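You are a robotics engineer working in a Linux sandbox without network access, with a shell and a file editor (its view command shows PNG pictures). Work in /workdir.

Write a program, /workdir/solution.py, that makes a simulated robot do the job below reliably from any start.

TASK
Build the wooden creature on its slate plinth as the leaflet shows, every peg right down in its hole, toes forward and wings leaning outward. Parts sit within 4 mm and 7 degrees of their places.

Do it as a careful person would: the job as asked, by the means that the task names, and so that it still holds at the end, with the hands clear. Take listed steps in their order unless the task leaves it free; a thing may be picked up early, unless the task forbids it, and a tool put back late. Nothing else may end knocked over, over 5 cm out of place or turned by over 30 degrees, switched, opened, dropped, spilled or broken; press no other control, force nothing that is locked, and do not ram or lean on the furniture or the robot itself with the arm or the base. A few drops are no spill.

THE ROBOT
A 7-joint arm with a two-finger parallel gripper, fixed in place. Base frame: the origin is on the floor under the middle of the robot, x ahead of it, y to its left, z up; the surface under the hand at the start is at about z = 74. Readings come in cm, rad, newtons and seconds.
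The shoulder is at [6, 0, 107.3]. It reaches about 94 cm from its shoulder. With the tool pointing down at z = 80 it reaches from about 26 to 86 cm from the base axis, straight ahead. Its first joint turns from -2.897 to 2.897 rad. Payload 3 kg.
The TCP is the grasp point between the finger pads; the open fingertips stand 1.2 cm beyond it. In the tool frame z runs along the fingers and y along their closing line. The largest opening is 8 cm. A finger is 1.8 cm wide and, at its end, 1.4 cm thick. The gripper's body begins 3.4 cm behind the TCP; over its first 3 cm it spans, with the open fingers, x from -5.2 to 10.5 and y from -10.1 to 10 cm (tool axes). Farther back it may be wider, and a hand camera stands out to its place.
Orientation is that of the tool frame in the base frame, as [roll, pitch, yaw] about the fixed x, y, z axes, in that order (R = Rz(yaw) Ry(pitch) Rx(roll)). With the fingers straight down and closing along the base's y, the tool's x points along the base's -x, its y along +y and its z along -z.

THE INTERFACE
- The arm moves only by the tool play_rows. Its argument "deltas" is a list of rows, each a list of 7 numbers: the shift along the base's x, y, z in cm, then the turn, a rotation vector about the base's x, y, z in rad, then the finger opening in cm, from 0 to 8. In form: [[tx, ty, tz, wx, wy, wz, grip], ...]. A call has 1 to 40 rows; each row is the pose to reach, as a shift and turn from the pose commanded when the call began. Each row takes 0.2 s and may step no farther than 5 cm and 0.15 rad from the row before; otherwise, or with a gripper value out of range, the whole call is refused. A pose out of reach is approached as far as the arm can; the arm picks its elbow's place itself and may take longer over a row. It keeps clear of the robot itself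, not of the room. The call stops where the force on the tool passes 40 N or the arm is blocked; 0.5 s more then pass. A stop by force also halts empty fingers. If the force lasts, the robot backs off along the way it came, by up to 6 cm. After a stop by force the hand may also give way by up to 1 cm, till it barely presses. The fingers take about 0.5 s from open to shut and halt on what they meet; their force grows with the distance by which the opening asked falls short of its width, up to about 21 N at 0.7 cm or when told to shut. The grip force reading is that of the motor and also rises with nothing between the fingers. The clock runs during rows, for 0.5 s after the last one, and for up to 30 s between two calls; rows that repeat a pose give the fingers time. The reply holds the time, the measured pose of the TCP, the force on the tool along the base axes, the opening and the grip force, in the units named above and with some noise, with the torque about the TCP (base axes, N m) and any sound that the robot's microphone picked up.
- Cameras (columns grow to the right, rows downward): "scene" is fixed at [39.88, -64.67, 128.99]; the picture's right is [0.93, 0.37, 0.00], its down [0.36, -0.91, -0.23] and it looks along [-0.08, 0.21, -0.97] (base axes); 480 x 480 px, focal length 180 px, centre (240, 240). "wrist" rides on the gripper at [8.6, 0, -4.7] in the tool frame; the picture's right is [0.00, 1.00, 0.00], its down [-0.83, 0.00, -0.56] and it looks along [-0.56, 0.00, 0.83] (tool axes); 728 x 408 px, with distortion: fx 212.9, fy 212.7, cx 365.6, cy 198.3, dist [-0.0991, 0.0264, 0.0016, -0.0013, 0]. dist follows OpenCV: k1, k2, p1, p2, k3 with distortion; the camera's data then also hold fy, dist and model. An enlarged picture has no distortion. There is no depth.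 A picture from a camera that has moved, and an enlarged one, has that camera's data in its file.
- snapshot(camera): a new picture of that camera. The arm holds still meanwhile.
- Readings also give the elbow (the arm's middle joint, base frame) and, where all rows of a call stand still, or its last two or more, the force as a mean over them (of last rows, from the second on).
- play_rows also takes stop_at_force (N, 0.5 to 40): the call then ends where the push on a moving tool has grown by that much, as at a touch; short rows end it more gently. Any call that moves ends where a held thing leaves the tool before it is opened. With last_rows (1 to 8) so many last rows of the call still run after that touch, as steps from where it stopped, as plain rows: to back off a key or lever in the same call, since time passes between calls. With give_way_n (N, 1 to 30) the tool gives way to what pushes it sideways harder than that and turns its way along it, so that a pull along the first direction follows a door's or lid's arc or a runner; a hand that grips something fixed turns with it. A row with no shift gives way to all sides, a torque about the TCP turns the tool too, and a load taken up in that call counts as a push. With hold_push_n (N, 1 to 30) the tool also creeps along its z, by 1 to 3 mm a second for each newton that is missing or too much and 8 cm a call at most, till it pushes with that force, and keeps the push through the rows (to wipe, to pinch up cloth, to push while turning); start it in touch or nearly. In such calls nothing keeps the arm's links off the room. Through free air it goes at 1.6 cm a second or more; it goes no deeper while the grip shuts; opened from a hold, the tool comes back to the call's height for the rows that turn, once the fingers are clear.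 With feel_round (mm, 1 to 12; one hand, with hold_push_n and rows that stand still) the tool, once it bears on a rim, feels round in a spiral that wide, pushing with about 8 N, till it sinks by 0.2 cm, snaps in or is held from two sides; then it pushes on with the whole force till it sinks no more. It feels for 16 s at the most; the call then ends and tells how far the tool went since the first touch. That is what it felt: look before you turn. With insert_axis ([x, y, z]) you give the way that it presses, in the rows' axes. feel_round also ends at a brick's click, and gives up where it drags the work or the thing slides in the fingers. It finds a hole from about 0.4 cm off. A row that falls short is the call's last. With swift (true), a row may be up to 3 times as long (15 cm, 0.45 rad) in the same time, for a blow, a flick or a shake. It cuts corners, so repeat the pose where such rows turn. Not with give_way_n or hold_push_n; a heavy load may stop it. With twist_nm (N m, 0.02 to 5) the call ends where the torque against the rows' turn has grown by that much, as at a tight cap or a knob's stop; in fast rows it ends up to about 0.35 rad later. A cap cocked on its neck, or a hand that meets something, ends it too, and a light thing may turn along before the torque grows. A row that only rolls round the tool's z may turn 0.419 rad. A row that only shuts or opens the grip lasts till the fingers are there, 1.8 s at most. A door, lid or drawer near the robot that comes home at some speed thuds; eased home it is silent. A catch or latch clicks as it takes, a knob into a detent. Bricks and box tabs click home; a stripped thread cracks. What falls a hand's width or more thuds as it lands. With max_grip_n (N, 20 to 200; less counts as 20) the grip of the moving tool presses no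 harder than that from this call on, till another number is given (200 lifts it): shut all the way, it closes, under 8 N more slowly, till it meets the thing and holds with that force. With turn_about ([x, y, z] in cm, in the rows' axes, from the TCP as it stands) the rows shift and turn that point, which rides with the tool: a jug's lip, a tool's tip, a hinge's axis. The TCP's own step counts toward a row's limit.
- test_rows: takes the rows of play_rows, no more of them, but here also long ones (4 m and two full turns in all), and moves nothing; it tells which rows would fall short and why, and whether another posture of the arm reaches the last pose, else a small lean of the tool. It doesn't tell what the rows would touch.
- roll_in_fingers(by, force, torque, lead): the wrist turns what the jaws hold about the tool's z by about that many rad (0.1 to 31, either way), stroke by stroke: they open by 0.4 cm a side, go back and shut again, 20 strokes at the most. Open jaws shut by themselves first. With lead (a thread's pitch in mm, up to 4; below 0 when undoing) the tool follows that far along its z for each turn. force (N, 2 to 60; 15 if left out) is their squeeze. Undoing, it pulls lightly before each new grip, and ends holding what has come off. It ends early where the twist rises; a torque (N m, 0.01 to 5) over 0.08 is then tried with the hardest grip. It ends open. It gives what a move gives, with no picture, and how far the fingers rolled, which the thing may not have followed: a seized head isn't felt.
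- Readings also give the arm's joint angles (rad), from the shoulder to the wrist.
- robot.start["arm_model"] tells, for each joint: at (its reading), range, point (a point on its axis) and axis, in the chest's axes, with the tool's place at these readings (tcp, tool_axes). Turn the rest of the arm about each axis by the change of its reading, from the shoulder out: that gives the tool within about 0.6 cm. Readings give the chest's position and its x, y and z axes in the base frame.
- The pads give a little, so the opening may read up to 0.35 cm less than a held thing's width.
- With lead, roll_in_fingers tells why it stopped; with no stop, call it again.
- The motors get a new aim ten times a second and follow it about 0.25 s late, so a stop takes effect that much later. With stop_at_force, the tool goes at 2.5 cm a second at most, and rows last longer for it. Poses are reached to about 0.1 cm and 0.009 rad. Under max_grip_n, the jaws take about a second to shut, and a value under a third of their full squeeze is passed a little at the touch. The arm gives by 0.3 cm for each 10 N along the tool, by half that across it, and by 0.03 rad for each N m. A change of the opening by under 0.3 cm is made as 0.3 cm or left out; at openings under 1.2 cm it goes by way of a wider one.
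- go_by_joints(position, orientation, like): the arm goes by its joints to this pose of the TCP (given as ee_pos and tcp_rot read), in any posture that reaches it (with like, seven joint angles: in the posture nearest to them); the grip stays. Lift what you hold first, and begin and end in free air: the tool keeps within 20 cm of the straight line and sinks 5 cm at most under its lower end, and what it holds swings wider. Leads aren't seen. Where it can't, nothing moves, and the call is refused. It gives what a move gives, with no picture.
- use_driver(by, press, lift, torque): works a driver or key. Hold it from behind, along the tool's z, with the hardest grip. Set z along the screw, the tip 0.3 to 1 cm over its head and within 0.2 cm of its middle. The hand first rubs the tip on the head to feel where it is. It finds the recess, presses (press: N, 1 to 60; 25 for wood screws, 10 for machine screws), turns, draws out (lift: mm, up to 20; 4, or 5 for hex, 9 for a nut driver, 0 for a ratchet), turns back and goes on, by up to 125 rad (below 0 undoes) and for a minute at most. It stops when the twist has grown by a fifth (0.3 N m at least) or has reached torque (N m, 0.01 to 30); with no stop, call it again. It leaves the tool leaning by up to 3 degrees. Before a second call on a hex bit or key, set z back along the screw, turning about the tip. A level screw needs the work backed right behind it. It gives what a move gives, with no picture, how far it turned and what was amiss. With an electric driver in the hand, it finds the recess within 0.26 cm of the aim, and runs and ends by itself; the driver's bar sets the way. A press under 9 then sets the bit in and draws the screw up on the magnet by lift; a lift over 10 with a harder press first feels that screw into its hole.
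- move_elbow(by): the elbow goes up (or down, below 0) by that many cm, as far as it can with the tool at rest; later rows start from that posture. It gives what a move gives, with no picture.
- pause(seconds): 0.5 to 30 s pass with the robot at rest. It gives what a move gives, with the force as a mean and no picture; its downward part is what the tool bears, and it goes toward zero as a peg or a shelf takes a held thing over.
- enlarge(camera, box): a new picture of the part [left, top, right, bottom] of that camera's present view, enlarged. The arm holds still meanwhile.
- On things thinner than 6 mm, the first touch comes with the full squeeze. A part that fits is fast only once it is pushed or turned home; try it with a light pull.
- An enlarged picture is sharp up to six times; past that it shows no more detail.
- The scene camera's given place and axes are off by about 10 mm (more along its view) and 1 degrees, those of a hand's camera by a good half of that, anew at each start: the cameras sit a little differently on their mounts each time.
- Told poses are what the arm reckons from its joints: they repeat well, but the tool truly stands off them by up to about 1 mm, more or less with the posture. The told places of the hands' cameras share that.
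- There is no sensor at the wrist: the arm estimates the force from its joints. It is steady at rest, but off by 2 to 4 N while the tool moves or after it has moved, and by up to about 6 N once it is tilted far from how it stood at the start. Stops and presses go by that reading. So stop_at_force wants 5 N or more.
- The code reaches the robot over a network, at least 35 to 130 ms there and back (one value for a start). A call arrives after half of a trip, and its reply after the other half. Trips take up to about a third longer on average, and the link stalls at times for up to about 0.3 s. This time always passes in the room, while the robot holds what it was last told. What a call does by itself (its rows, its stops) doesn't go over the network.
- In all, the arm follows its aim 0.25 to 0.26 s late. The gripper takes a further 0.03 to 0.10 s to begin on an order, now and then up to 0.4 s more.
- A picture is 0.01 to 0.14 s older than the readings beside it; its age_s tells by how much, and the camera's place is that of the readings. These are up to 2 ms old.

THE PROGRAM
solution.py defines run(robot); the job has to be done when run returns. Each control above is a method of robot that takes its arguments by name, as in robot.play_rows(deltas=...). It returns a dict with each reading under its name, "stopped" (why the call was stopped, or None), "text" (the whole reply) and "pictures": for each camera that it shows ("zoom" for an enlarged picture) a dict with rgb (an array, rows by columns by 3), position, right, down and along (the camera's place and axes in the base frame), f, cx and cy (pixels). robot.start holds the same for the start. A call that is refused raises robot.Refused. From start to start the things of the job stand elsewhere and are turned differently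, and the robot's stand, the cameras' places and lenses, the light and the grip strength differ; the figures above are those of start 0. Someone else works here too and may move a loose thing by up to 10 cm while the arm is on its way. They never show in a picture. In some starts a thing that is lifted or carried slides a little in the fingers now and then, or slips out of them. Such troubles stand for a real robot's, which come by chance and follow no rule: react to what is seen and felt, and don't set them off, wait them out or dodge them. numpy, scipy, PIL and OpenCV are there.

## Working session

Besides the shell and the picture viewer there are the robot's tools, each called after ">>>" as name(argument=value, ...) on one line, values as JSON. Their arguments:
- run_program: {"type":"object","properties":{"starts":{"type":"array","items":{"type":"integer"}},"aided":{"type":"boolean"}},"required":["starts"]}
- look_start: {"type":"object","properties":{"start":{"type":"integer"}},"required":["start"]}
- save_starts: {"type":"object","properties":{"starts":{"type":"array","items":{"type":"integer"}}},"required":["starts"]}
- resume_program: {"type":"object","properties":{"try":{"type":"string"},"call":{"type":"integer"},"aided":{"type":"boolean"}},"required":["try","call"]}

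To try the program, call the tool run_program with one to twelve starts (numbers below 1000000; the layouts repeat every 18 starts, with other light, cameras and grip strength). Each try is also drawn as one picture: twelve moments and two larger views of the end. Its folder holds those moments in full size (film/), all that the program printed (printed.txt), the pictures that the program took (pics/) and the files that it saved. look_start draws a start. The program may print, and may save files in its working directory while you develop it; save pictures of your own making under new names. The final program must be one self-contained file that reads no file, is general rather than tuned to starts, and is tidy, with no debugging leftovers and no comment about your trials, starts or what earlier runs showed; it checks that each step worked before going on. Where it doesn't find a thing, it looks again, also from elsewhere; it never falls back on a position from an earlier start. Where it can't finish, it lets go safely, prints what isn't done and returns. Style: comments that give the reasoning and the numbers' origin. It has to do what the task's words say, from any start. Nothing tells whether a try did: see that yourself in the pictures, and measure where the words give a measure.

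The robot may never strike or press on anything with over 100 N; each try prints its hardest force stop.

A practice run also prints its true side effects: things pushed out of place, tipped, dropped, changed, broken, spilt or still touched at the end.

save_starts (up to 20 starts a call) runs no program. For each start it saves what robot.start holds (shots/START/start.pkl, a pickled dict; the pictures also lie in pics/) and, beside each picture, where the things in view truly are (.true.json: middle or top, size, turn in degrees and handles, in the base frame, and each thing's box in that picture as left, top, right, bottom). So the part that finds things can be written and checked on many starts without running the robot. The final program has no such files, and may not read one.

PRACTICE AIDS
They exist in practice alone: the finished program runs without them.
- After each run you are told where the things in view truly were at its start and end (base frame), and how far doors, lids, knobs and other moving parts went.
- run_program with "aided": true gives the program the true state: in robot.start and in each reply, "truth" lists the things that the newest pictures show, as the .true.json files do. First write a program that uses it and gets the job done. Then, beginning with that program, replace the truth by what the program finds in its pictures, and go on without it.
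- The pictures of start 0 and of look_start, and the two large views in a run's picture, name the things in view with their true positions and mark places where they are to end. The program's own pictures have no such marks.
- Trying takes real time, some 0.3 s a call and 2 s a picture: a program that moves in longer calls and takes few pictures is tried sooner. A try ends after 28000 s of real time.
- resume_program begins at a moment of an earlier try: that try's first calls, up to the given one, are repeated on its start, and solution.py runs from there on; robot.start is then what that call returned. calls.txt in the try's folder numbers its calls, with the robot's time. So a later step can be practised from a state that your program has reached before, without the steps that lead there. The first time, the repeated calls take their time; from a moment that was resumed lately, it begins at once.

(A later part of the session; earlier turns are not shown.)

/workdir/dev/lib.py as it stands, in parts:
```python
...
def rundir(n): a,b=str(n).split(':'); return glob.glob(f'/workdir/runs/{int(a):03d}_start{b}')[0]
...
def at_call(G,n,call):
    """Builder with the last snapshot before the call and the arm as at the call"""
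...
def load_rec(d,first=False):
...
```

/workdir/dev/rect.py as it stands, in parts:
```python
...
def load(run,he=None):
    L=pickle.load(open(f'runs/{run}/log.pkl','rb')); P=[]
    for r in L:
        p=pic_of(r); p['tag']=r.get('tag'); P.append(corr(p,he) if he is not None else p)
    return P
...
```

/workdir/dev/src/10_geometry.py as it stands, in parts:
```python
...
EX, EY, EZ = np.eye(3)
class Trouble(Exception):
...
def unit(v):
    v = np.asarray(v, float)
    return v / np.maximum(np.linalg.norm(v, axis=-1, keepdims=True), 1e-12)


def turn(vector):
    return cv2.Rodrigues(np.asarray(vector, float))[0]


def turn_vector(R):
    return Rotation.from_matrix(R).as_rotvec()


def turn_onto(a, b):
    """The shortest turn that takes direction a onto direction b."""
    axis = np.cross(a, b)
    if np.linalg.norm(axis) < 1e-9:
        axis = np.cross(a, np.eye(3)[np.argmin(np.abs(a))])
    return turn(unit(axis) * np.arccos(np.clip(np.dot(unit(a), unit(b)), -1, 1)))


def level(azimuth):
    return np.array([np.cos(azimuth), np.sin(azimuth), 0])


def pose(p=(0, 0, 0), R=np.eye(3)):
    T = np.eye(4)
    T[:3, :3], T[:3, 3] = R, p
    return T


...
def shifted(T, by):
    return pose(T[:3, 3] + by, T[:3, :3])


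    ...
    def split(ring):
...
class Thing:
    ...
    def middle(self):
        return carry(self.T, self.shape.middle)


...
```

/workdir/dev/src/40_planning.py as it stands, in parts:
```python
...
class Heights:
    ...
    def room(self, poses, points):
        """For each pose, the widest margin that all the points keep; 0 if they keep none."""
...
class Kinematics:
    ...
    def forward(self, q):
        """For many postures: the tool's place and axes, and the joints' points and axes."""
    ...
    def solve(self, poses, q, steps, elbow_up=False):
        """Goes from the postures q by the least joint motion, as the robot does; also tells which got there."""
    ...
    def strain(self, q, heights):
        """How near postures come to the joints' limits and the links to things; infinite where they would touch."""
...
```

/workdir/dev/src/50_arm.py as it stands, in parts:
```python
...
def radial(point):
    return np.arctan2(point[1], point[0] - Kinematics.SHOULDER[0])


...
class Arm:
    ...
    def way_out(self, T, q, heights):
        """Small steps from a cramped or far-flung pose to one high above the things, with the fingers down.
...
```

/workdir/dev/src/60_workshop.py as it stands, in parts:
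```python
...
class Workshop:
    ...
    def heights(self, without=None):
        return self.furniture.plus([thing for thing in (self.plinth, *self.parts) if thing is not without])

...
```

```bash
cd /workdir && cat dev/src/90_run.py; cat dev/top.py; grep -n "def at_call" -A40 dev/lib.py
```

```text
# ---------------------------------------------------------------------------- the job

def log(*a): print(f"[{len(REC.log) if 'REC' in globals() else 0}]", *a, file=LOG, flush=True)  # DEV
LOG = open("log.txt", "w") if "OFFLINE" not in globals() else sys.stdout  # DEV


class Builder:
    def __init__(self, shop):
        self.shop, self.arm, self.router = shop, shop.arm, Router(shop)
        self.hand, self.checked, self.shoves = None, collections.Counter(), collections.Counter()

    def open_seats(self):
        """What is left to do, step by step."""
        filled = [thing.seat for thing in self.shop.parts]
        return [left for left in ([seat for seat in step if seat not in filled] for step in STEPS) if left]

    def goal(self, seat):
        """The seat's part, its pose there, and what bears it."""
        shape, bearer, place = seat
        bearer = next(thing for thing in self.shop.things()
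                      if thing.shape is bearer and (thing.seat or bearer is PLINTH))
        return shape, bearer.T @ pose(place), bearer

    def inspect(self, thing):
        """Looks at a loose part closely; gives the views."""
        shop = self.shop
        shapes = ([shape for shape in WINGS if shape in shop.lacking(shop.creature()[1:])] if thing.shape in WINGS
                  else [thing.shape])
        # The ruff's outline repeats every 30 degrees, but its square hole does not.
        spins = (0, -1, 1) if thing.shape is RUFF and not thing.into else (0,)
        hints = [Thing(thing.shape, thing.T @ pose(R=turn(k * np.pi / 6 * EZ)), thing.into) for k in spins]
        seen, views = shop.examine(shapes, thing.middle, thing.shape.radius + 1.5, shop.things(without=thing), hints)
        if not seen:
            shop.parts.remove(thing)
            raise Trouble(f"the {thing.shape.name} is not where it was")
        log("  moved by", show(seen.T, thing.T), seen.middle.round(2))  # DEV
        if seen.shape is not thing.shape:       # from afar the wings may be taken for one another
            shop.parts = [other for other in shop.parts if other.shape is not seen.shape]
        thing.shape, thing.T, thing.into = seen.shape, seen.T, seen.into
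        return views

    def check_seat(self, thing, seat):
        """Measures how a part sits, with the hand away; it counts as built in if it is right down."""
        shop, goal = self.shop, self.goal(seat)[1]
        if thing.shape is HORN:
            goal = pose(goal[:3, 3], turn_onto(thing.T[:3, 2], goal[:3, 2]) @ thing.T[:3, :3])
        views = shop.close_views(carry(goal, thing.shape.middle), max(thing.shape.radius + 1, 4))
        thing.T, agree = max((fit(thing.shape, start, views, shop.things(without=thing), (0.4, 0.25, 0.15, 0.1),
                                  (0.3, 0.3, 0.6, 0.1, 0.1, 0.1), frame=start)
                              for start in (goal, thing.T)), key=lambda f: f[1])
        log("SEAT", thing.shape.name, len(views), round(agree, 2), show(thing.T, goal))  # DEV
        shift, lean = offset(thing.T, goal)
        straight = np.linalg.norm(lean[:2]) < 0.1 and (abs(lean[2]) < 0.2 or thing.shape in (HORN, RUFF))
        thing.seat = seat if agree > 0.4 and shift[2] < 0.2 and straight else None

    def move(self, thing, views, move):
        log("MOVE", thing.shape.name, move.dev)  # DEV
        if not np.isfinite(move.cost):
            raise Trouble(f"there is no way to take the {thing.shape.name} to its seat")
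        self.hand = Hand(self.shop, thing, move)
        self.hand.take(views)
        self.hand.set_in() if move.into else self.hand.set_down()
        self.hand = None

    def shove(self, thing, stroke):
        arm, start, end = self.arm, stroke.start, stroke.end
        log("SHOVE", thing.shape.name, start[:3, 3].round(1), end[:3, 3].round(1), stroke.opening, round(stroke.ease, 1), thing.T[:3].round(3).tolist())  # DEV
        arm.set_grip(stroke.opening)
        arm.travel(shifted(start, 3 * EZ), self.shop.heights(), [start, end])
        if arm.move(start, 0.3, stop_at_force=6):
            arm.move(end, 0.4, stop_at_force=10)
        log("  shoved", show(arm.T, end), arm.force, arm.stopped)  # DEV
        gone = (arm.T[:3, 3] - start[:3, 3]) * (1, 1, 0)
        thing.T = between(thing.T, stroke.T, np.linalg.norm(gone) / apart(start, end)[0])
        arm.play(stepped(chain([arm.T, shifted(arm.T, -0.1 * gone), shifted(arm.T, 4 * EZ - 0.1 * gone)]), 0.5, 0.1))

    def uncover(self, thing, move, neighbours=True):
        """Where even the best grasp is risky, sets a neighbour aside or shoves the part; tells whether it did."""
        other = self.router.in_the_way_of(thing) if neighbours and move.risk > 4 else None
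        if other:
            log("in the way of", thing.shape.name, move.dev, "is", other.shape.name)  # DEV
            self.set_aside(other, for_another=True)
            return True
        # A shove takes the place of a very poor grasp, but one that doesn't help is not repeated for ever.
        stroke = self.router.stroke(thing) if move.risk > 5 + self.shoves[thing] and not thing.into else None
        if stroke and stroke.ease < move.risk:
            self.shoves[thing] += 1
            self.shove(thing, stroke)
            return True
        return False

    def install(self, thing, seat):
        """Takes the part to its seat, in as many moves as it needs."""
        for _ in range(10):
            views = self.inspect(thing)
            shape, goal, bearer = self.goal(seat)
            if thing.shape is not shape:
                return
            if apart(thing.T, goal)[0] < 0.25:
                self.check_seat(thing, seat)
                if thing.seat:
                    return
            move = self.router.plan(thing, goal, bearer, self.shop.heights(without=thing))
            if not self.uncover(thing, move):
                self.move(thing, views, move)
                if thing.into is bearer:
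                    return self.check_seat(thing, seat)

    def foresee(self, thing):
        """A loose part's goal, what is to bear it, and the creature as it will stand by its turn."""
        bearers, standing = {PLINTH: self.shop.plinth}, [self.shop.plinth]
        for step in STEPS:
            placed = [Thing(shape, bearers[bearer].T @ pose(place), bearers[bearer]) for shape, bearer, place in step]
            for part in placed:
                if part.shape is thing.shape:
                    return part.T, part.into, standing
                bearers[part.shape] = part
            standing += placed

    def set_aside(self, thing, for_another=False):
        """Moves a part to where it can be taken in its turn. If it only makes room for another, it takes no holder."""
        for _ in range(6):
            views = self.inspect(thing)
            (goal, bearer, standing), now = self.foresee(thing), self.shop.heights(without=thing)
            move = self.router.plan(thing, goal, bearer, now.plus(standing), now, not for_another)
            if not self.uncover(thing, move, not for_another):
                return self.move(thing, views, move)

    def make_way(self, thing):
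        """Sets a part aside now if it would be much harder, or hardly possible, to take it past the creature."""
        now, later = (self.shop.furniture.plus(built) for built in (self.shop.creature(), self.foresee(thing)[2]))
        if self.router.ease(thing, later) > 3.5:
            self.inspect(thing)
            log("make way?", thing.shape.name, [round(self.router.ease(thing, h), 1) for h in (now, later)])  # DEV
            if self.router.ease(thing, later) > np.clip(self.router.ease(thing, now) + 0.7, 3.5, 5):
                self.set_aside(thing)

    def free_hand(self):
        """Puts down what the fingers still hold and withdraws them."""
        arm, hand, thing = self.arm, self.hand, self.hand.thing
        self.router.failed.append((hand.shape, hand.move.on_part, hand.touched))
        if hand.holds():
            arm.move(shifted(arm.T, 2.6 * EZ), 0.3, stop_at_force=20)
            hand.put_away(self.router.free_spot(thing, hand.heights))
        else:
            if arm.load:        # it has fallen, so it is to be looked for below, or in its hole if that was near
                self.shop.parts.remove(thing)
                thing.T = arm.T @ arm.load.T
                if hand.move.into and apart(thing.T, hand.move.goal)[0] < 4:
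                    thing.T, thing.into = hand.move.goal, hand.move.into
            arm.load = None
            if arm.grip == 0:
                arm.set_grip(arm.opening + 1)
            arm.move(arm.T @ pose((0, 0, -3)), 0.4, stop_at_force=15)
        self.hand = None

    def review(self):
        """Looks the creature over from the top down. A part that bears nothing and sits amiss is to be redone."""
        shop = self.shop
        built = sorted((thing for thing in shop.parts if thing.seat), key=lambda thing: -KIT.index(thing.shape))
        views = shop.close_views(shop.creature_middle(), 11) if built else []
        for thing in built:
            bears = any(other.seat and thing.shape in (other.seat[1], *UNDER.get(other.shape, ())) for other in built)
            if not bears and any(in_sight(view, thing.shape, thing.T, shop.things(without=thing)) for view in views):
                T, agree = fit(thing.shape, thing.T, views, shop.things(without=thing), (0.25, 0.15),
                               (0.2, 0.2, 0.2, 0.03, 0.03, 0.03))
                log("review", thing.shape.name, round(agree, 2), show(T, thing.T))  # DEV
                if agree < 0.5 or apart(T, thing.T)[0] > 0.2:
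                    self.check_seat(thing, thing.seat)

    def next_job(self):
        """The next part to handle and its seat; no seat if it is only to be checked for lying in the way."""
        shop, seats = self.shop, self.open_seats()[0]
        if any(shape in shop.lacking(shop.parts) for shape, _, _ in seats):
            shop.search()
        loose = [thing for thing in shop.parts if not thing.seat]
        for thing in loose:
            if self.checked[thing] < 3 and all(thing.shape is not seat[0] for seat in seats):
                return thing, None
        due = [thing for thing in loose if any(thing.shape is seat[0] for seat in seats)]
        if not due:
            raise Trouble(f"the {seats[0][0].name} is not to be found")
        k, thing = self.router.first_of([self.goal(seat) for seat in seats], due)
        return thing, seats[k]

    def build(self):
        """Works until all is built and reviewed. After a setback, it frees the hand and looks around anew."""
        shop, setbacks, upset, thing = self.shop, 0, False, None
        while setbacks < 25:
            try:
                if not shop.calibrated:
                    shop.find_plinth()
                elif upset:
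                    if self.hand:
                        self.free_hand()
                    shop.follow()
                    shop.search(thing)
                    # A part that is still lacking might hide a built one.
                    if not thing or thing.shape not in shop.lacking(shop.parts):
                        self.review()
                upset, thing = False, None
                snapshot(self)  # DEV
                if not self.open_seats():
                    self.review()
                    if not self.open_seats():
                        return
                thing, seat = self.next_job()
                if seat:
                    self.install(thing, seat)
                    setbacks += not thing.seat
                else:
                    self.checked[thing] += 1
                    self.make_way(thing)
                    self.checked[thing] = 3
            # The last two come from a picture or a fit that was useless.
            except (Trouble, self.arm.robot.Refused, ValueError, cv2.error) as trouble:
                log("TROUBLE", trouble)  # DEV
                isinstance(trouble, Trouble) or traceback.print_exc(file=LOG)  # DEV
                print("Setback:", trouble)
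                setbacks, upset = setbacks + 1, True
                if setbacks > globals().get('LIMIT', 13): return  # DEV

    def withdraw(self):
        """Lets go of what is still held, low over whatever is below, and takes the hand up and away."""
        arm = self.arm
        if self.hand and self.hand.holds():
            try:
                self.free_hand()
            except (Trouble, arm.robot.Refused):
                arm.move(pose((*arm.T[:2, 3], TABLE), arm.T[:3, :3]), 0.5, stop_at_force=6)
                self.hand.let_go()
        arm.load = None
        if self.shop.calibrated:
            arm.go_up(self.shop.heights())


def snapshot(b): "REC" in globals() and REC.snapshot(b)  # DEV
def run(robot):
    builder = Builder(Workshop(robot))
    builder.build()
    try:
        builder.withdraw()
    except (Trouble, robot.Refused) as trouble:
        print("The hand could not be withdrawn:", trouble)
    left = [seat[0].name for step in builder.open_seats() for seat in step]
    print(f"Not built in: {', '.join(left)}." if left else "The creature is built.")
# top.py "K:name"...: plan view round a part (x of the base to the top)
from lib import *
G=src(); globals().update(G); ims=[]
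COL=dict(teal=(140,140,0),purple=(160,40,120),peg=(120,180,220),holder=(50,90,150),grey=(150,150,150),cream=(200,230,240),yellow=(0,220,240),red=(0,0,220),orange=(0,130,250),any=(90,90,90),pale=(200,230,240))
def plan_view(w,c,half=14,sc=16):
    im=np.full((2*half*sc,2*half*sc,3),(170,205,225),'u1'); P=[]
    for t in [Thing(BOARD,w.board),Thing(SURROUNDINGS,w.board),*w.things()]:
        for p,col in t.shape.pieces: X=carry(t.T,p); P.append((X[:,2].max() if t.shape is not SURROUNDINGS else 0,X,col))
    px=lambda X:np.int32(np.c_[c[1]-X[:,1],c[0]-X[:,0]]*sc+half*sc)
    for z,X,col in sorted(P,key=lambda p:p[0]): cv2.fillConvexPoly(im,cv2.convexHull(px(X)),COL[col])
    d=c[:2]-(6,0); d=d/np.linalg.norm(d); a=px(np.array([np.r_[c[:2]-d*8,0],np.r_[c[:2]-d*12,0]])); cv2.arrowedLine(im,tuple(a[0]),tuple(a[1]),(0,0,0),2)
    return im,px
if __name__=='__main__':
  for a in sys.argv[1:]:
    k,name=a.split(':'); w=mockshop(G,int(k))
    for t in w.parts:
        if t.shape.name.endswith(name):
            r=np.linalg.norm(t.middle[:2]-(6,0))
            if name=='horn' and r<75: continue
            im,px=plan_view(w,t.middle,12,12); z=carry(t.T,t.shape.corners)[:,2]
            cv2.putText(im,f'{k} {t.shape.name[:5]} r{r:.0f} z{z.min():.1f}-{z.max():.1f}',(5,20),0,.55,(0,0,0),2); ims.append(im)
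  sheet(ims,h=240)
94:def at_call(G,n,call):
95-    """Builder with the last snapshot before the call and the arm as at the call"""
96-    d=rundir(n); L=load_rec(d); S=pickle.load(open(d+'/states.pkl','rb')); c=max(k for k in S if k<call); s=S[c]
97-    R=Replay.__new__(Replay); R.log=L; R.start=start_of(n); R.k=call; R.stop=None
98-    W=G['Workshop']; w=W.__new__(W); w.arm=G['Arm'](R); w.camera=G["Camera"](w.arm); w.parts=[]; w.shaken=False; w.set_board(s['board']); w.plinth.T=s['plinth']
99-    w.camera.mount,w.camera.grey,w.camera.told=s['mount'],s['grey'],s['told']; N={x.name:x for x in G['KIT']}; seats=[x for st in G['STEPS'] for x in st]
100-    w.parts=[G['Thing'](N[p[0]],p[1]) for p in s['parts']]; T=w.things(); b=G['Builder'](w)
101-    for t,p in zip(w.parts,s['parts']):
102-        t.into,t.seat=None if p[2] is None else T[p[2]],None if p[3] is None else seats[p[3]]
103-        b.checked[t] = 3 if p[4] is True else int(p[4])
104-    if not L: return b
105-    nm,kw,r=next(x for x in L[call::-1] if not isinstance(x[2],str) and x[2].get('ee_pos') is not None and x[0]!='test_rows')
106-    w.arm.note(r); w.arm.grip=kw['deltas'][-1][6] if 'deltas' in kw else r['opening']
107-    return b
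108-
109-def load_rec(d,first=False):
110-    L=[]
111-    for name in glob.glob(d+'/rec.pkl')+sorted(glob.glob(d+'/rec_*.pkl')):
112-        f=open(name,'rb')
113-        while True:
114-            try: x=pickle.load(f)
115-            except Exception: break
116-            if isinstance(x,list): return x
117-            L.append(x)
118-            if first: return L
119-    return L
120-def start_of(n):
121-    L=load_rec(rundir(n),True)
122-    return unpack(L[0][2]) if L else pickle.load(open(f"/workdir/shots/{str(n).split(':')[1]}/start.pkl",'rb'))
```

```bash
cd /workdir && grep -v "by way out" runs/044_start215/log.txt | head -60 | cut -c1-200; cat dev/calls.py; cd dev; OMP_NUM_THREADS=1 python calls.py 44:215 70 104 | cut -c1-250
```

```text
[7]     elbow [-0.39 -0.39 -0.05] [0.05 0.  ] 
[11]     elbow [-0.27 -0.27 -0.04] [0.01 0.  ] 
[25]     elbow [-0.48 -0.48 -0.1 ] [0.02 0.  ] 
[32]     elbow [-0.25 -0.25 -0.05] [0.01 0.  ] 
[39]     elbow [-0.41 -0.14 -0.  ] [0.08 0.  ] 
[55]     elbow [-0.35 -0.35 -0.04] [0.02 0.  ] 
[56] searched, lacking []
[65]     elbow [-0.61 -0.39 -0.04] [0.1 0. ] 
[68] inspect [70.3 36.1 75.4] 3 [('front leg', 0.98)]
[68]   moved by ([-0.02, 0.11, -0.03], [0.001, 0.003, 0.078]) [70.3  36.08 75.29]
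[68] MOVE front leg 8.7 p0 w2.4 g1.1 t45/45 c1.0/1.2 holder
[73]     elbow [-0.83 -0.28  0.04] [0.06 0.  ] 
[75]   before grasp 0.99 ([0.0, 0.0, -0.01], [-0.004, -0.001, -0.006])
[77]   at grasp ([0.03, 0.02, -0.01], [0.003, 0.001, -0.004]) [-1.   2.5  0.6]
[78]   shut 2.3 2.37 [-1.1  2.5  0.6]
[80]   in hand 0.99 ([0.04, -0.02, -0.0], [0.004, 0.001, 0.006]) 2.3
[84]   in hand 0.95 ([-0.03, 0.01, 0.04], [-0.001, -0.005, 0.0]) 2.3
[84]   bearer 1.0 ([-0.01, 0.0, 0.05], [0.0, -0.0, -0.001])
[85]   over hole ([0.02, 0.0, 1.51], [0.002, 0.003, -0.001]) [-2.6  2.2  1.8]
[86]   down ([-0.01, 0.01, 0.02], [0.002, 0.003, -0.001]) [-2.2  1.8  5.9] 
[87]   in hand 0.9 ([-0.02, 0.02, -0.0], [0.002, -0.007, -0.002]) 2.3
[87]   seen ([-0.01, 0.05, 0.05], [0.009, -0.001, -0.001])
[88]   opened 4.0 [-1.5  2.3  1.7]
[90] TROUBLE the camera can't get near enough
[90] FOLLOW plinth 0.0
[90] FOLLOW board 0.0
[90] searched, lacking []
[91] TROUBLE the camera can't get near enough
[91] FOLLOW plinth 0.0
[91] FOLLOW board 0.0
[91] searched, lacking []
[92] TROUBLE the camera can't get near enough
[92] FOLLOW plinth 0.0
[92] FOLLOW board 0.0
[92] searched, lacking []
[93] TROUBLE the camera can't get near enough
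[93] FOLLOW plinth 0.0
[93] FOLLOW board 0.0
[93] searched, lacking []
[94] TROUBLE the camera can't get near enough
[94] FOLLOW plinth 0.0
[94] FOLLOW board 0.0
[94] searched, lacking []
[95] TROUBLE the camera can't get near enough
[95] FOLLOW plinth 0.0
[95] FOLLOW board 0.0
[95] searched, lacking []
[96] TROUBLE the camera can't get near enough
[96] FOLLOW plinth 0.0
[96] FOLLOW board 0.0
[96] searched, lacking []
[97] TROUBLE the camera can't get near enough
[97] FOLLOW plinth 0.0
[97] FOLLOW board 0.0
[97] searched, lacking []
[98] TROUBLE the camera can't get near enough
[98] FOLLOW plinth 0.0
[98] FOLLOW board 0.0
[98] searched, lacking []
[99] TROUBLE the camera can't get near enough
# calls.py RUN:START from to
from lib import *
from scipy.spatial.transform import Rotation as Ro
L=load_rec(rundir(sys.argv[1])); last=None
for k,(n,kw,r) in enumerate(L):
    if isinstance(r,str): print(k,n,'REFUSED',r); continue
    if int(sys.argv[2])<=k<=int(sys.argv[3]):
        if n=='play_rows':
            d=np.array(kw['deltas'][-1]); got=np.r_[np.array(r['ee_pos'])-last['ee_pos'],(Ro.from_euler('xyz',r['tcp_rot'])*Ro.from_euler('xyz',last['tcp_rot']).inv()).as_rotvec()]
            print(k,len(kw['deltas']),{a:b for a,b in kw.items() if a!='deltas'} or '',d[:3].round(2),d[3:6],'err',(got-d[:6])[:3].round(2),(got-d[:6])[3:],'F',r['wrist_force'],'op',r['opening'],(r['stopped'] or '')[:30])
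            if len(sys.argv)>4: print(r['text'].split('chest axes')[-1][60:])
        else: print(k,n)
    if r.get('ee_pos') is not None: last=r
70 24  [-7.27 -2.45 -5.92] [-1.372  0.031  2.421] err [ 0.06 -0.02  0.04] [-0.006 -0.001 -0.006] F [0.1, 0.4, 0.5] op 4.0 
71 8  [-1.72 -0.54 -1.4 ] [-0.419 -0.082  0.481] err [-0.04  0.04 -0.03] [ 0.004 -0.001 -0.002] F [-0.9, 2.7, 1.6] op 4.0 
72 move_elbow
73 test_rows
74 enlarge
75 3 {'stop_at_force': 7} [ 0.76 -0.01 -0.74] [0.001 0.001 0.004] err [-0.02 -0.01 -0.04] [-0.002 -0.001  0.002] F [-0.5, 1.4, 0.9] op 4.0 
76 7 {'stop_at_force': 7} [ 1.44  0.06 -1.37] [ 0.002  0.001 -0.002] err [ 0.01 -0.02  0.03] [-0.001 -0.001  0.005] F [-1.0, 2.5, 0.6] op 4.0 
77 2  [0. 0. 0.] [0. 0. 0.] err [0.   0.   0.01] [0. 0. 0.] F [-1.1, 2.5, 0.6] op 2.3 
78 7 {'stop_at_force': 12} [0. 0. 2.] [ 0. -0.  0.] err [ 0.05  0.06 -0.06] [-0.  0. -0.] F [0.9, 1.3, 1.0] op 2.3 
79 enlarge
80 test_rows
81 28  [-4.07 -5.74  6.  ] [-1.947 -0.079  1.937] err [-0.05 -0.03  0.02] [-0.006 -0.    -0.007] F [-1.0, 2.0, 1.4] op 2.3 
82 8  [-0.46 -0.69 -2.48] [-0.246 -0.003  0.244] err [0.04 0.03 0.04] [ 0.002  0.004 -0.002] F [-2.8, 1.2, 2.3] op 2.3 
83 enlarge
84 2 {'stop_at_force': 10} [-0.08 -0.02 -0.48] [-0.003  0.     0.001] err [-0.01 -0.03  0.01] [ 0.003 -0.002 -0.001] F [-2.6, 2.2, 1.8] op 2.3 
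85 16 {'stop_at_force': 10} [ 0.    0.   -1.56] [0. 0. 0.] err [0.01 0.03 0.07] [0. 0. 0.] F [-2.2, 1.8, 5.9] op 2.3 
86 enlarge
87 2  [0. 0. 0.] [0. 0. 0.] err [-0.01 -0.01 -0.09] [0. 0. 0.] F [-1.5, 2.3, 1.7] op 4.0 
88 8 {'stop_at_force': 10} [-2.12 -0.08  2.12] [0. 0. 0.] err [ 0.02 -0.02 -0.02] [ 0.001 -0.002  0.001] F [-1.4, 2.2, 2.0] op 4.0 
89 test_rows
90 test_rows
91 test_rows
92 test_rows
93 test_rows
94 test_rows
95 test_rows
96 test_rows
97 test_rows
98 test_rows
99 test_rows
100 test_rows
101 test_rows
102 test_rows
```

```bash
cd /workdir && cat dev/src/60_workshop.py
```

```text
# ---------------------------------------------------------------------------- what is where

def usual(shape, T):
    """Where two poses look alike, these parts are more likely to be upright."""
    return 0.85 if shape in (BODY, HEAD, TAIL, RED_CREST, ORANGE_CREST) and T[2, 2] < 0.8 else 1.0


def plainest(shape, T, board):
    """Of the poses in which a horn or the ruff is just the same, the one nearest to the way its model lies."""
    if shape is HORN:
        return T @ pose(R=turn((np.arctan2(*-T[2, 1::-1]) - np.arctan2(*shape.rests[0][1::-1])) * EZ))
    if shape is RUFF:
        upright = T @ pose(2 * shape.middle, turn(np.pi * EX)) if T[2, 2] < 0 else T
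        quarters = np.round((heading(board) - heading(upright)) / (np.pi / 2))
        return upright @ pose(R=turn(quarters * np.pi / 2 * EZ))
    return T


class Workshop:
    """The robot's picture of the board and the parts, kept up to date by looking."""

    def __init__(self, robot):
        self.arm = Arm(robot)
        self.camera = Camera(self.arm)
        self.parts, self.calibrated, self.shaken = [], False, False

    def set_board(self, board):
        self.board, self.holders, self.surroundings = board, board_fittings(board), Thing(SURROUNDINGS, board)
        self.plinth = Thing(PLINTH, shifted(board, PLINTH_HEIGHT * EZ))
        self.move_board(np.eye(4))

    def move_board(self, change):
        """Notes that the board has moved, with its holders and what stands in them."""
        self.board = change @ self.board
        for holder, moved in zip(self.holders, board_fittings(self.board)):
            holder.T = moved.T
        for part in self.parts:
            part.T = change @ part.T if part.into in self.holders else part.T
        self.furniture = Heights(self.board, [Thing(BOARD, self.board), self.surroundings, *self.holders])

    def creature(self):
        return [self.plinth, *(part for part in self.parts if part.seat)]

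    def creature_middle(self):
        corners = np.vstack([carry(thing.T, thing.shape.corners) for thing in self.creature()])
        return (corners.min(0) + corners.max(0)) / 2

    def things(self, without=None):
        return [thing for thing in (self.plinth, *self.holders, *self.parts) if thing is not without]

    def heights(self, without=None):
        return self.furniture.plus([thing for thing in (self.plinth, *self.parts) if thing is not without])

    def floor(self, points):
        """The height of table, mat or plinth under these places."""
        x, y, _ = carry(inverse(self.board), points).T
        on_mat = (x > BOARD_X[0]) & (x < BOARD_X[1]) & (y > BOARD_Y[0]) & (y < BOARD_Y[1])
        on_plinth = np.all(np.abs(carry(inverse(self.plinth.T), points)[..., :2]) < (8.5, 4.8), axis=-1)
        return np.where(on_plinth, MAT + PLINTH_HEIGHT, np.where(on_mat, MAT, TABLE))

    def unexplored(self):
        """Until the parts are found, the tallest one (the tail in its holder) may be anywhere."""
        anywhere = Shape("parts", "any").box((-50, 50), (-30, 40), (0, 10.5)).done(10.0)
        return self.heights().plus([Thing(anywhere, self.board)])

    def board_views(self):
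        """Wide pictures, first the one at hand, then from high up all around."""
        yield View(self.arm.robot.start["pictures"]["scene"])
        for azimuth in (0, -0.7, 0.7, -1.4, 1.4):
            self.arm.move(shifted(self.arm.T, (115 - self.arm.T[2, 3]) * EZ), 4)
            self.arm.move(pose(Kinematics.SHOULDER + 48 * level(azimuth) + 8 * EZ, turn(azimuth * EZ) @ DOWN), 4)
            yield View(self.arm.robot.snapshot(camera="wrist")["pictures"]["wrist"])

    def find_plinth(self):
        """Finds the board, then calibrates the wrist camera on the plinth's edges and holes."""
        for wide in self.board_views():
            board, score = find_board(wide)
            if score < 0.7:
                continue
            self.set_board(board)
            target, heights = self.plinth.T[:3, 3], self.unexplored()
            view = self.camera.look(target, slanting(radial(target), 0.2), 26, 13, heights)
            plinth, score = find_plinth(view, self.plinth.T, 6) if view else (None, 0)
            if score > 0.12:
                break
        else:
            raise Trouble("the plinth is not to be seen")
        mat = view.project(carry(plinth, np.stack(np.broadcast_arrays(
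            np.arange(-18, 18.0)[:, None], np.arange(-14, -6.0), -PLINTH_HEIGHT), -1)))[0]
        self.camera.grey = np.median(view.sample(mat, view.raw)[view.shows(mat)], 0)
        view.balance(self.camera.grey)
        self.set_board(shifted(plinth, -PLINTH_HEIGHT * EZ))
        views, target = [], plinth[:3, 3]
        # Sideways steps show how the camera is turned, turns of the hand where it sits: (yaw, pitch, azimuth, tilt).
        for yaw, pitch, azimuth, tilt in (
                (0, 0, 1.2, 0.6), (0, 0, -1.2, 0.6), (0, -0.3, 0, 0.85), (1.5, 0, 1.5, 0.3),
                (1.5, 0.5, 0, 0.3), (-1.5, 0.4, -1.5, 0), (-1.5, -0.25, -1.5, 0.7), (0, 0, 0, 0.4)):
            if view:
                near, score = find_plinth(view, plinth, 2)
                near, agree = fit(PLINTH, near, [view], spread=(1, 1, 1, 0.02, 0.02, 0.1))
                if agree > 0.4:
                    views.append((view, inverse(view.T) @ near))
                    self.camera.mount, plinth = calibrate(views, plinth, self.camera.mount)
            R = turn((radial(target) + yaw) * EZ) @ turn(pitch * EY) @ DOWN
            view = self.camera.look(target, slanting(radial(target) + azimuth, tilt), 17, 9, heights, [R])
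        if len(views) < 4:
            raise Trouble("the camera could not be calibrated")
        self.set_board(shifted(plinth, -PLINTH_HEIGHT * EZ))
        self.calibrated = True

    def displace(self, thing, change):
        """Notes that a holder or a piece of the creature has moved; the creature moves as one with its plinth."""
        for moved in [thing] if thing.takes else self.creature():
            moved.T = change @ moved.T

    def follow(self):
        """Finds the creature and the board anew, for both stand loose. If one has slid, the parts may have, too."""
        target = self.plinth.T[:3, 3]
        views = [view for azimuth in (0.9, -0.9) for view in [self.camera.look(
            target, slanting(radial(target) + azimuth, 0.4), 38, 20, self.unexplored())] if view]
        for things, others, within in ((self.creature(), [], 10),
                                       ([Thing(BOARD, self.board), *self.holders], self.creature(), 6)):
            change = find_slid(things, views, others, within) if views else np.eye(4)
            corners = carry(things[0].T, things[0].shape.corners)
            log("FOLLOW", things[0].shape.name, np.linalg.norm(carry(change, corners) - corners, axis=1).max().round(2))  # DEV
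            # Less than 0.4 cm may be the error of these far views.
            if np.linalg.norm(carry(change, corners) - corners, axis=1).max() > 0.4:
                self.shaken = True
                self.displace(self.plinth, change) if things[0] is self.plinth else self.move_board(change)
        if self.shaken:
            views = self.close_views(self.creature_middle(), 11)
            self.displace(self.plinth, find_slid(self.creature(), views, [], 0.6))

    def wide_views(self, targets, azimuth=0.0):
        """A picture of 15 cm to all sides of each target."""
        heights, views = self.unexplored(), []
        for target in targets:
            tilt = 0.45 if azimuth else 0.35 if np.linalg.norm(target[:2]) > 65 else 0.1
            turns = [turn((heading(self.board) - np.pi / 2) * EZ) @ turn(pitch * EY) @ DOWN for pitch in (0.25, 0)]
            sight = slanting(radial(target) + azimuth, tilt)
            views.append(self.camera.look(target, sight, 28, 15, heights, turns)
                         or self.camera.look(target, sight, 28, 15, heights))
        return [view for view in views if view]

    def survey_views(self, azimuth=0.0):
        """Overlapping pictures of the board and of the table around it."""
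        return self.wide_views(carry(self.board, [(x, y, 0) for x, y in (
            (-30, 8), (-30, -15), (0, -15), (30, -15), (30, 8), (15, 24), (-15, 24))]), azimuth)

    def close_views(self, target, field, count=3):
        """Pictures of a place from well apart, out of those that the arm can get."""
        heights, views = self.heights(), []
        sights = [(1.45, 0.55), (0, 0.75), (-1.45, 0.55), (0.7, 0.7), (-0.7, 0.7), (0, 0.2), (2.6, 0.4), (-2.6, 0.4)]
        if (target - self.arm.T[:3, 3]) @ level(radial(target) + np.pi / 2) < 0:
            sights[0], sights[2] = sights[2], sights[0]
        for azimuth, tilt in sights:
            if len(views) < count:
                views += filter(None, [self.camera.look(target, slanting(radial(target) + azimuth, tilt),
                                                        max(14, 1.7 * field + 3), field, heights)])
        if not views:
            raise Trouble("the camera can't get near enough")
        return views

    def spots(self, view, colour, known):
        """Where the view shows paint of this colour that the known things do not account for."""
        cm = view.f / (view.T[2, 3] - MAT)
        mask = view.mask(colour) * ~view.covered([*known, *view.blockers], int(0.4 * cm))
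        mask = cv2.GaussianBlur(mask, (0, 0), 0.45 * cm)
        rows, columns = np.nonzero((mask > 0.4) & (mask >= cv2.dilate(mask, np.ones((int(2.5 * cm) | 1,) * 2))))
        places = view.on_level(np.c_[columns, rows], MAT + 1)
        # The leaflet, the shirt and the books carry pictures of the creature.
        free = (self.furniture.top(places) < MAT + 2.2) & (np.linalg.norm(places - view.T[:3, 3], axis=1) < 48)
        return thinned(places[free], 1.5)

    def recognise(self, shapes, spot, views, others, hints=(), within=0):
        """For each of the shapes, its best fit near the spot, as (score, Thing); the best first.

        hints are things that may well be there. With within, it may be so far from the spot, and need not lie flat.
        """
        def merit(view):
            pixel, depth = view.project(spot)
            return view.shows(pixel, 2 * view.f / depth) * view.f / depth * unit(view.T[:3, 3] - spot)[2] ** 2

        views = sorted((view for view in views if view.shows(view.project(spot)[0])), key=merit, reverse=True)[:3]
        if not views:
            return []
        floor, perch = float(self.floor(spot)), float(self.furniture.top(spot, -1))
        floors = [floor] + [perch] * (shapes[0] in WINGS and perch > floor + 1)      # a wing may lie on top of a holder
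        if within:
            guesses = [(score, Thing(shape, T)) for shape in shapes
                       for score, T in tumbled_guesses(views, shape, spot, within, others, self.furniture.plus(others))]
        else:
            guesses = [(score * usual(shape, T), Thing(shape, T)) for shape in shapes for z in floors
                       for score, T in lying_guesses(views[0], shape, spot, z)]
        guesses.sort(key=lambda guess: -guess[0])
        hints = [*hints, *(Thing(shape, holder.T, holder) for holder in self.holders for shape in shapes if shape in
                           holder.takes and np.linalg.norm(carry(holder.T, shape.middle)[:2] - spot[:2]) < 6)]
        best = {}
        for k, (promise, guess) in enumerate([(1, hint) for hint in hints] + guesses[:32]):
            so_far = max([0, *(score for score, _ in best.values())])
            if promise < 0.3 or so_far > 0.65 and (k > len(hints) + 6 or promise < guesses[0][0] - 0.2):
                break
            score, thing = self.refit(guess, views, others, (0.7, 0.4, 0.25, 0.15))
            if score > best.get(guess.shape, (0,))[0]:
                best[guess.shape] = score, thing
        return sorted(best.values(), key=lambda b: -b[0])

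    def refit(self, guess, views, others, reaches):
        """Fits a loose part; gives the score and the part anew."""
        if guess.into:
            T, agree = fit(guess.shape, guess.T, views, others, reaches, (0.2, 0.2, 0.07, 0.02, 0.02, 0.04),
                           frame=guess.T)
        else:
            T, agree = fit(guess.shape, guess.T, views, others, reaches, (1, 1, 0.7, 0.2, 0.2, 0.3), floor=self.floor)
        thing, skin = Thing(guess.shape, T, guess.into), carry(T, guess.shape.skin(0.4))
        score = agree * paint_share(guess.shape, T, views, others) * usual(guess.shape, T)
        if not guess.into:      # it neither sinks into things nor floats above them
            gap = min([(skin[:, 2] - self.furniture.top(skin)).min(),
                       *(outside(thing, other).min() for other in others)])
            off = max((self.floor(skin) - skin[:, 2]).max(), gap, 0)
            score /= 1 + off ** 2 + any(overlap(thing, other, -0.1) for other in others)
        return score, thing

    def examine(self, shapes, spot, field, others, hints=()):
        """Looks closely for one of the shapes within field cm of a spot; gives the part, or None, and the views."""
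        views = self.close_views(spot, field)
        fits = self.recognise(shapes, spot, views, others, hints)
        if not fits or fits[0][0] < 0.65:
            fits += self.recognise(shapes, spot, views, others, within=max(field - 2, 3))
        log("inspect", spot.round(1), len(views), [(t.shape.name, round(float(s), 2)) for s, t in fits])  # DEV
        score, thing = max(fits, key=lambda f: f[0], default=(0, None))
        if score < 0.5:
            return None, views
        thing.T = plainest(thing.shape, thing.T, self.board)
        return self.refit(thing, views, others, (0.15, 0.1))[1], views

    def lacking(self, parts):
        lacking = list(KIT)
        for thing in parts:
            lacking.remove(thing.shape)
        return lacking

    def wanted(self, colours):
        return [shape for shape in dict.fromkeys(self.lacking(self.parts)) if shape.colour in colours]

    def take_stock(self, views, colour):
        """Adds the lacking parts of a colour that the views show clearly; gives the two likeliest other spots."""
        shapes, found, sure, tried = self.wanted([colour]), [], [], []
        for view in views if shapes else ():
            for spot in self.spots(view, colour, self.parts):
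                pixel = np.round(view.project(spot)[0]).astype(int)
                if view.covered(sure, 3)[pixel[1], pixel[0]] or any(np.linalg.norm(spot - t) < 1.5 for _, t in tried):
                    continue
                fits = self.recognise(shapes, spot, views, self.things() + sure)
                tried.append((fits[0][0] if fits else 0, spot))
                found += fits
                sure += [thing for score, thing in fits[:1] if score > 0.65]
        for score, thing in sorted(found, key=lambda f: -f[0]):
            if (score > 0.5 and thing.shape in self.lacking(self.parts)
                    and not any(overlap(thing, other) for other in self.parts)):
                thing.score = score  # DEV
                log("  finds", thing.shape.name, thing.middle.round(1), round(score, 2)) if score < 0.65 else None  # DEV
                self.parts.append(thing)
        doubtful = []
        for _, spot in sorted(tried, key=lambda t: -t[0]):
            known = [(part.middle, part.shape.radius) for part in self.parts if part.shape.colour == colour]
            if all(np.linalg.norm((spot - place)[:2]) > radius
                   for place, radius in known + [(other, 5) for other in doubtful]):
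                doubtful.append(spot)
        return doubtful[:2]

    def update(self, views):
        """Forgets the loose parts that the views don't find in their places, and adds those that they do show.

        Gives the spots that are worth a closer look, with their colours.
        """
        for thing in [thing for thing in self.parts if not thing.seat]:
            others = self.things(without=thing)
            showing = [view for view in views if view.shows(view.project(carry(thing.T, thing.shape.corners))[0]).all()
                       and in_sight(view, thing.shape, thing.T, others)]
            if showing and self.refit(thing, showing, others, (0.2, 0.15))[0] < 0.45:
                log("  forgets", thing.shape.name, thing.middle.round(1))  # DEV
                self.parts.remove(thing)
        return [(spot, [colour]) for colour in PAINTS for spot in self.take_stock(views, colour)]

    def search_views(self, lost):
        """Sets of pictures: around where a part was lost, then all over, then all over from the sides."""
        if lost and not self.shaken:
            yield [view for azimuth in (1.4, -1.4) for view in self.wide_views([np.r_[lost.middle[:2], MAT]], azimuth)]
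        self.shaken = False
        yield from map(self.survey_views, (0, 1.3, -1.3))

    def search(self, lost=None):
        """Looks around until no part is lacking. A part that has fallen may also be caught on the creature."""
        doubts, examined = [(self.creature_middle(), PAINTS)] * bool(self.parts), []
        for views in self.search_views(lost):
            for spot, colours in doubts + self.update(views):
                shapes = self.wanted(colours)
                if shapes and all(np.linalg.norm(spot - other) > 2 for other in examined):
                    examined.append(spot)
                    field = 11 if colours is PAINTS else max(shape.radius for shape in shapes) + 3
                    with contextlib.suppress(Trouble):      # a spot may be out of the camera's reach
                        hints = [lost] if lost and lost.shape in shapes else []
                        self.parts += filter(None, self.examine(shapes, spot, field, self.things(), hints)[:1])
            if not self.lacking(self.parts):
                break
        log("searched, lacking", [s.name for s in self.lacking(self.parts)])  # DEV
```

```bash
cd /workdir/dev && cat > w1.py <<'EOF'
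from top import *
b=at_call(G,'44:215',89)
arm,shop=b.arm,b.shop
print(arm.T.round(2),arm.q, arm.grip, arm.opening)
print(arm.kinematics.low,arm.kinematics.high)
L=load_rec(rundir('44:215'))
for k in range(70,89):
    r=L[k][2]
    if not isinstance(r,str) and r.get('joint angles') is not None: print(k,L[k][0],r['joint angles'])
for t in shop.parts: print(t.shape.name,t.middle.round(1),t.into and t.into.shape.name)
b2=at_call(G,'44:215',95)
for t in b2.shop.parts:
    if 'front' in t.shape.name: print(t.shape.name,t.middle.round(1),t.into and t.into.shape.name)
S=pickle.load(open(rundir('44:215')+'/states.pkl','rb')); print(list(S))
EOF
OMP_NUM_THREADS=1 python w1.py
```

```text
[[-0.71 -0.01  0.71 61.59]
 [ 0.02  1.    0.03 29.11]
 [-0.71  0.04 -0.71 82.17]
 [ 0.    0.    0.    1.  ]] [ 1.089  0.728 -0.665  1.894 -2.299  0.038 -3.278] 4.05 4.0
[-2.862 -1.728 -2.862  0.45  -2.862 -0.576 -3.648] [2.862 1.728 2.862 3.037 2.862 3.124 2.077]
70 play_rows [0.932, 0.871, -0.52, 1.742, -1.124, 0.045, -0.724]
71 play_rows [1.175, 1.037, -0.833, 1.677, -1.573, -0.127, -0.675]
72 move_elbow [0.754, 0.813, -0.279, 1.719, -1.794, 0.216, -0.819]
75 play_rows [0.74, 0.846, -0.278, 1.682, -1.803, 0.204, -0.815]
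76 play_rows [0.717, 0.904, -0.271, 1.613, -1.78, 0.194, -0.841]
77 play_rows [0.717, 0.904, -0.271, 1.613, -1.78, 0.194, -0.841]
78 play_rows [0.717, 0.86, -0.272, 1.644, -1.735, 0.19, -0.901]
81 play_rows [0.967, 0.674, -0.583, 1.88, -2.016, 0.056, -3.311]
82 play_rows [1.056, 0.78, -0.672, 1.81, -2.272, -0.007, -3.299]
84 play_rows [1.044, 0.782, -0.656, 1.812, -2.283, 0.005, -3.292]
85 play_rows [1.016, 0.801, -0.616, 1.799, -2.302, 0.033, -3.271]
87 play_rows [1.014, 0.803, -0.613, 1.799, -2.304, 0.035, -3.271]
88 play_rows [1.089, 0.728, -0.665, 1.894, -2.299, 0.038, -3.278]
head [38.8 32.5 75.6] None
body [ 56.  -13.6  77.1] None
hind leg [71.6 10.1 78.1] None
front leg [70.3 36.1 75.4] None
neck [70.4 40.8 75.9] None
front leg [75.1  0.3 75.3] None
hind leg [69.4 -3.  78.1] None
tail [75.  -8.9 79.6] holder
left wing [ 72.6 -15.4  74.9] None
right wing [81.4 44.8 75.2] None
red crest [ 65.  -25.1  77.1] holder
orange crest [ 56.1 -25.6  76.6] holder
ruff [56.  32.5 75.9] holder
horn [77.7 28.  75.4] None
horn [49.4 21.2 74.8] None
front leg [65.  28.9 78.1] holder
front leg [75.1  0.3 75.3] None
[32, 55, 89, 90, 91, 92, 93, 94, 95, 96, 97, 98, 99, 100, 101]
```

```bash
cd /workdir/dev && cat > w1.py <<'EOF'
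from top import *
b=at_call(G,'44:215',95)
arm,shop=b.arm,b.shop
h=shop.heights(); K=arm.kinematics
print('room',arm.room([arm.T],h),'strain',K.strain(arm.q[None],h))
T=arm.T
inward, upright = -level(radial(T[:3, 3])), turn_vector(turn_onto(T[:3, 2], -EZ))
aside, upright = np.cross(EZ, inward), turn(upright * 0.12 / max(np.linalg.norm(upright), 0.12))
for R in (np.eye(3),upright):
  for nm,way in zip('up back in inup as -as 0'.split(),(EZ, -T[:3, 2], inward, inward + EZ, aside, -aside, 0 * EZ)):
    P=pose(T[:3, 3] + 2 * unit(way), R @ T[:3, :3])
    q,th=K.solve(P[None],arm.q[None],6)
    print(nm,q[0].round(2),th,K.strain(q,h),arm.room([P],h))
q=arm.q[None]
for k in range(1,20):
    P=shifted(T,EZ*2*k); q,th=K.solve(P[None],q,6); print(k,q[0].round(2),th,K.strain(q,h),arm.room([P],h))
EOF
OMP_NUM_THREADS=1 python w1.py
```

```text
room [1.5] strain [0.736]
up [ 1.13  0.7  -0.73  1.91 -2.27  0.   -3.31] [ True] [0.772] [1.8]
back [ 1.15  0.68 -0.71  1.95 -2.29  0.04 -3.29] [ True] [0.75] [1.8]
in [ 1.09  0.67 -0.64  1.97 -2.35  0.09 -3.25] [ True] [0.726] [1.8]
inup [ 1.12  0.67 -0.69  1.96 -2.31  0.05 -3.28] [ True] [0.749] [1.8]
as [ 1.01  0.71 -0.61  1.89 -2.37  0.06 -3.25] [ True] [0.745] [0.5]
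-as [ 1.17  0.75 -0.72  1.9  -2.22  0.02 -3.3 ] [ True] [0.733] [1.5]
0 [ 1.09  0.73 -0.66  1.89 -2.3   0.04 -3.28] [ True] [0.734] [1.5]
up [ 1.17  0.8  -0.84  1.82 -2.17 -0.22 -3.36] [ True] [0.961] [1.8]
back [ 1.18  0.76 -0.81  1.87 -2.19 -0.17 -3.35] [ True] [0.883] [1.8]
in [ 1.1   0.73 -0.72  1.9  -2.26 -0.11 -3.32] [ True] [0.798] [1.8]
inup [ 1.15  0.74 -0.78  1.88 -2.22 -0.16 -3.35] [ True] [0.867] [1.8]
as [ 1.03  0.77 -0.7   1.81 -2.28 -0.15 -3.32] [ True] [0.833] [0.5]
-as [ 1.2   0.84 -0.84  1.81 -2.11 -0.21 -3.36] [ True] [0.9] [1.5]
0 [ 1.12  0.8  -0.76  1.81 -2.2  -0.17 -3.34] [ True] [0.857] [1.5]
1 [ 1.13  0.7  -0.73  1.91 -2.27  0.   -3.31] [ True] [0.772] [1.8]
2 [ 1.19  0.69 -0.8   1.92 -2.24 -0.04 -3.34] [ True] [0.819] [1.8]
3 [ 1.25  0.68 -0.88  1.92 -2.2  -0.09 -3.36] [ True] [0.864] [1.8]
4 [ 1.32  0.69 -0.97  1.92 -2.17 -0.15 -3.38] [ True] [0.915] [1.8]
5 [ 1.38  0.7  -1.06  1.91 -2.16 -0.21 -3.38] [ True] [0.98] [1.8]
6 [ 1.44  0.72 -1.15  1.9  -2.15 -0.27 -3.37] [ True] [1.062] [1.8]
7 [ 1.48  0.74 -1.22  1.88 -2.16 -0.33 -3.35] [ True] [1.173] [1.8]
8 [ 1.51  0.75 -1.28  1.86 -2.17 -0.38 -3.32] [ True] [1.319] [1.8]
9 [ 1.54  0.77 -1.33  1.83 -2.18 -0.44 -3.3 ] [ True] [1.499] [1.8]
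10 [ 1.55  0.78 -1.38  1.81 -2.2  -0.49 -3.28] [ True] [1.713] [1.8]
11 [ 1.56  0.77 -1.41  1.77 -2.24 -0.5  -3.24] [False] [1.71] [1.8]
12 [ 1.57  0.76 -1.43  1.73 -2.3  -0.5  -3.18] [False] [1.702] [1.8]
13 [ 1.56  0.74 -1.43  1.68 -2.38 -0.5  -3.12] [False] [1.738] [1.8]
14 [ 1.55  0.71 -1.42  1.63 -2.46 -0.5  -3.06] [False] [1.837] [1.8]
15 [ 1.54  0.68 -1.4   1.58 -2.54 -0.5  -3.  ] [False] [2.018] [1.8]
16 [ 1.53  0.64 -1.38  1.52 -2.62 -0.5  -2.94] [False] [2.27] [1.8]
17 [ 1.5   0.61 -1.35  1.46 -2.69 -0.5  -2.89] [False] [2.577] [1.8]
18 [ 1.47  0.58 -1.31  1.39 -2.76 -0.5  -2.84] [False] [2.917] [1.8]
19 [ 1.45  0.56 -1.28  1.33 -2.78 -0.5  -2.81] [False] [3.046] [1.8]
```

```bash
cd /workdir/dev && cat > w2.py <<'EOF'
# random postures: does way_out find a way?
from top import *
import time
b=at_call(G,'44:215',95)
arm,shop=b.arm,b.shop
h=shop.heights(); K=arm.kinematics
rng=np.random.default_rng(0)
q=rng.uniform(K.low+0.15,K.high-0.15,(400000,7)); q[:,0]=rng.uniform(-1.3,1.3,len(q)); q[:,2]=rng.uniform(-1,1,len(q)); q[:,1]=np.abs(q[:,1])
p,R,_,_=K.forward(q)
ok=(p[:,2]>78)&(p[:,2]<100)&(R[:,2,2]<-0.2)&(p[:,0]>30)&(p[:,0]<90)&(abs(p[:,1])<55)&(abs(R[:,2,1])<0.55)
q,p,R=q[ok],p[ok],R[ok]
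s=K.strain(q,h); P=np.array([pose(a,c) for a,c in zip(p,R)])
ok=(s<2)&(arm.room(P,h)>0.4); q,P,s=q[ok],P[ok],s[ok]
print(len(q))
q=np.vstack([arm.q,q]); P=np.concatenate([arm.T[None],P])
bad=0; t=time.time(); N=int(sys.argv[1])
for k in range(N):
    try:
        way,e=arm.way_out(P[k],q[k],h)
        E=way[-1]
        if E[2,3]<109.9 or -E[2,2]<np.cos(0.61): print(k,'partial',q[k].round(2),E[:3,3].round(0),np.arccos(-E[2,2]).round(2),len(way))
    except Trouble:
        bad+=1; print(k,'FAIL',q[k].round(2),P[k][:3,3].round(0),np.arccos(-P[k][2,2]).round(2))
print(bad,N,(time.time()-t)/N)
EOF
OMP_NUM_THREADS=1 python w2.py 150
```

```text
17619
0 FAIL [ 1.09  0.73 -0.66  1.89 -2.3   0.04 -3.28] [62. 29. 82.] 0.79
4 FAIL [ 0.58  0.89  0.36  1.57  2.05 -0.13  0.35] [56. 49. 79.] 0.66
13 FAIL [ 0.8   0.35 -0.48  2.1  -2.65 -0.25 -3.37] [54. 21. 89.] 0.5
20 FAIL [-0.49  0.58  1.    2.41  2.05 -0.22 -3.4 ] [44. 18. 80.] 0.39
24 FAIL [-1.27  0.45  0.74  2.36  2.09 -0.07 -1.76] [ 44. -26.  81.] 0.46
39 FAIL [ 0.8   1.1  -0.62  1.31  2.56 -0.17  1.26] [80. 15. 85.] 0.91
43 FAIL [ 1.08  0.53 -0.45  1.86 -2.62  0.41 -0.18] [63. 43. 95.] 1.22
47 FAIL [-0.48  0.53  0.67  2.4  -2.08 -0.29  0.81] [42. 25. 85.] 0.6
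54 FAIL [ 0.79  0.74 -0.44  2.19  1.93 -0.36  0.04] [55. -2. 80.] 0.64
58 FAIL [-0.4   0.24  0.84  2.6   2.7   0.17 -3.28] [41. 18. 83.] 0.59
60 FAIL [-0.32  0.15  0.16  2.44  1.5  -0.29  1.24] [ 53. -22.  95.] 0.63
64 FAIL [ 0.16  0.53 -0.87  2.37 -2.36 -0.3   1.5 ] [ 37. -24.  80.] 0.26
89 FAIL [-0.57  0.66 -0.53  1.83 -2.71 -0.31 -0.49] [ 35. -49.  83.] 0.47
97 FAIL [-0.4   0.38  0.75  1.99  2.26 -0.05  0.59] [67. 15. 97.] 0.86
106 FAIL [ 0.7   0.66  0.17  1.56  2.68 -0.29 -0.53] [55. 47. 89.] 0.66
134 FAIL [-0.66  0.16  0.48  2.79 -2.06  0.78 -3.17] [ 41. -12.  82.] 0.84
147 FAIL [ 0.25  0.52 -0.47  2.36  2.21 -0.34 -2.31] [ 40. -24.  83.] 0.51
17 150 0.1383953889211019
```

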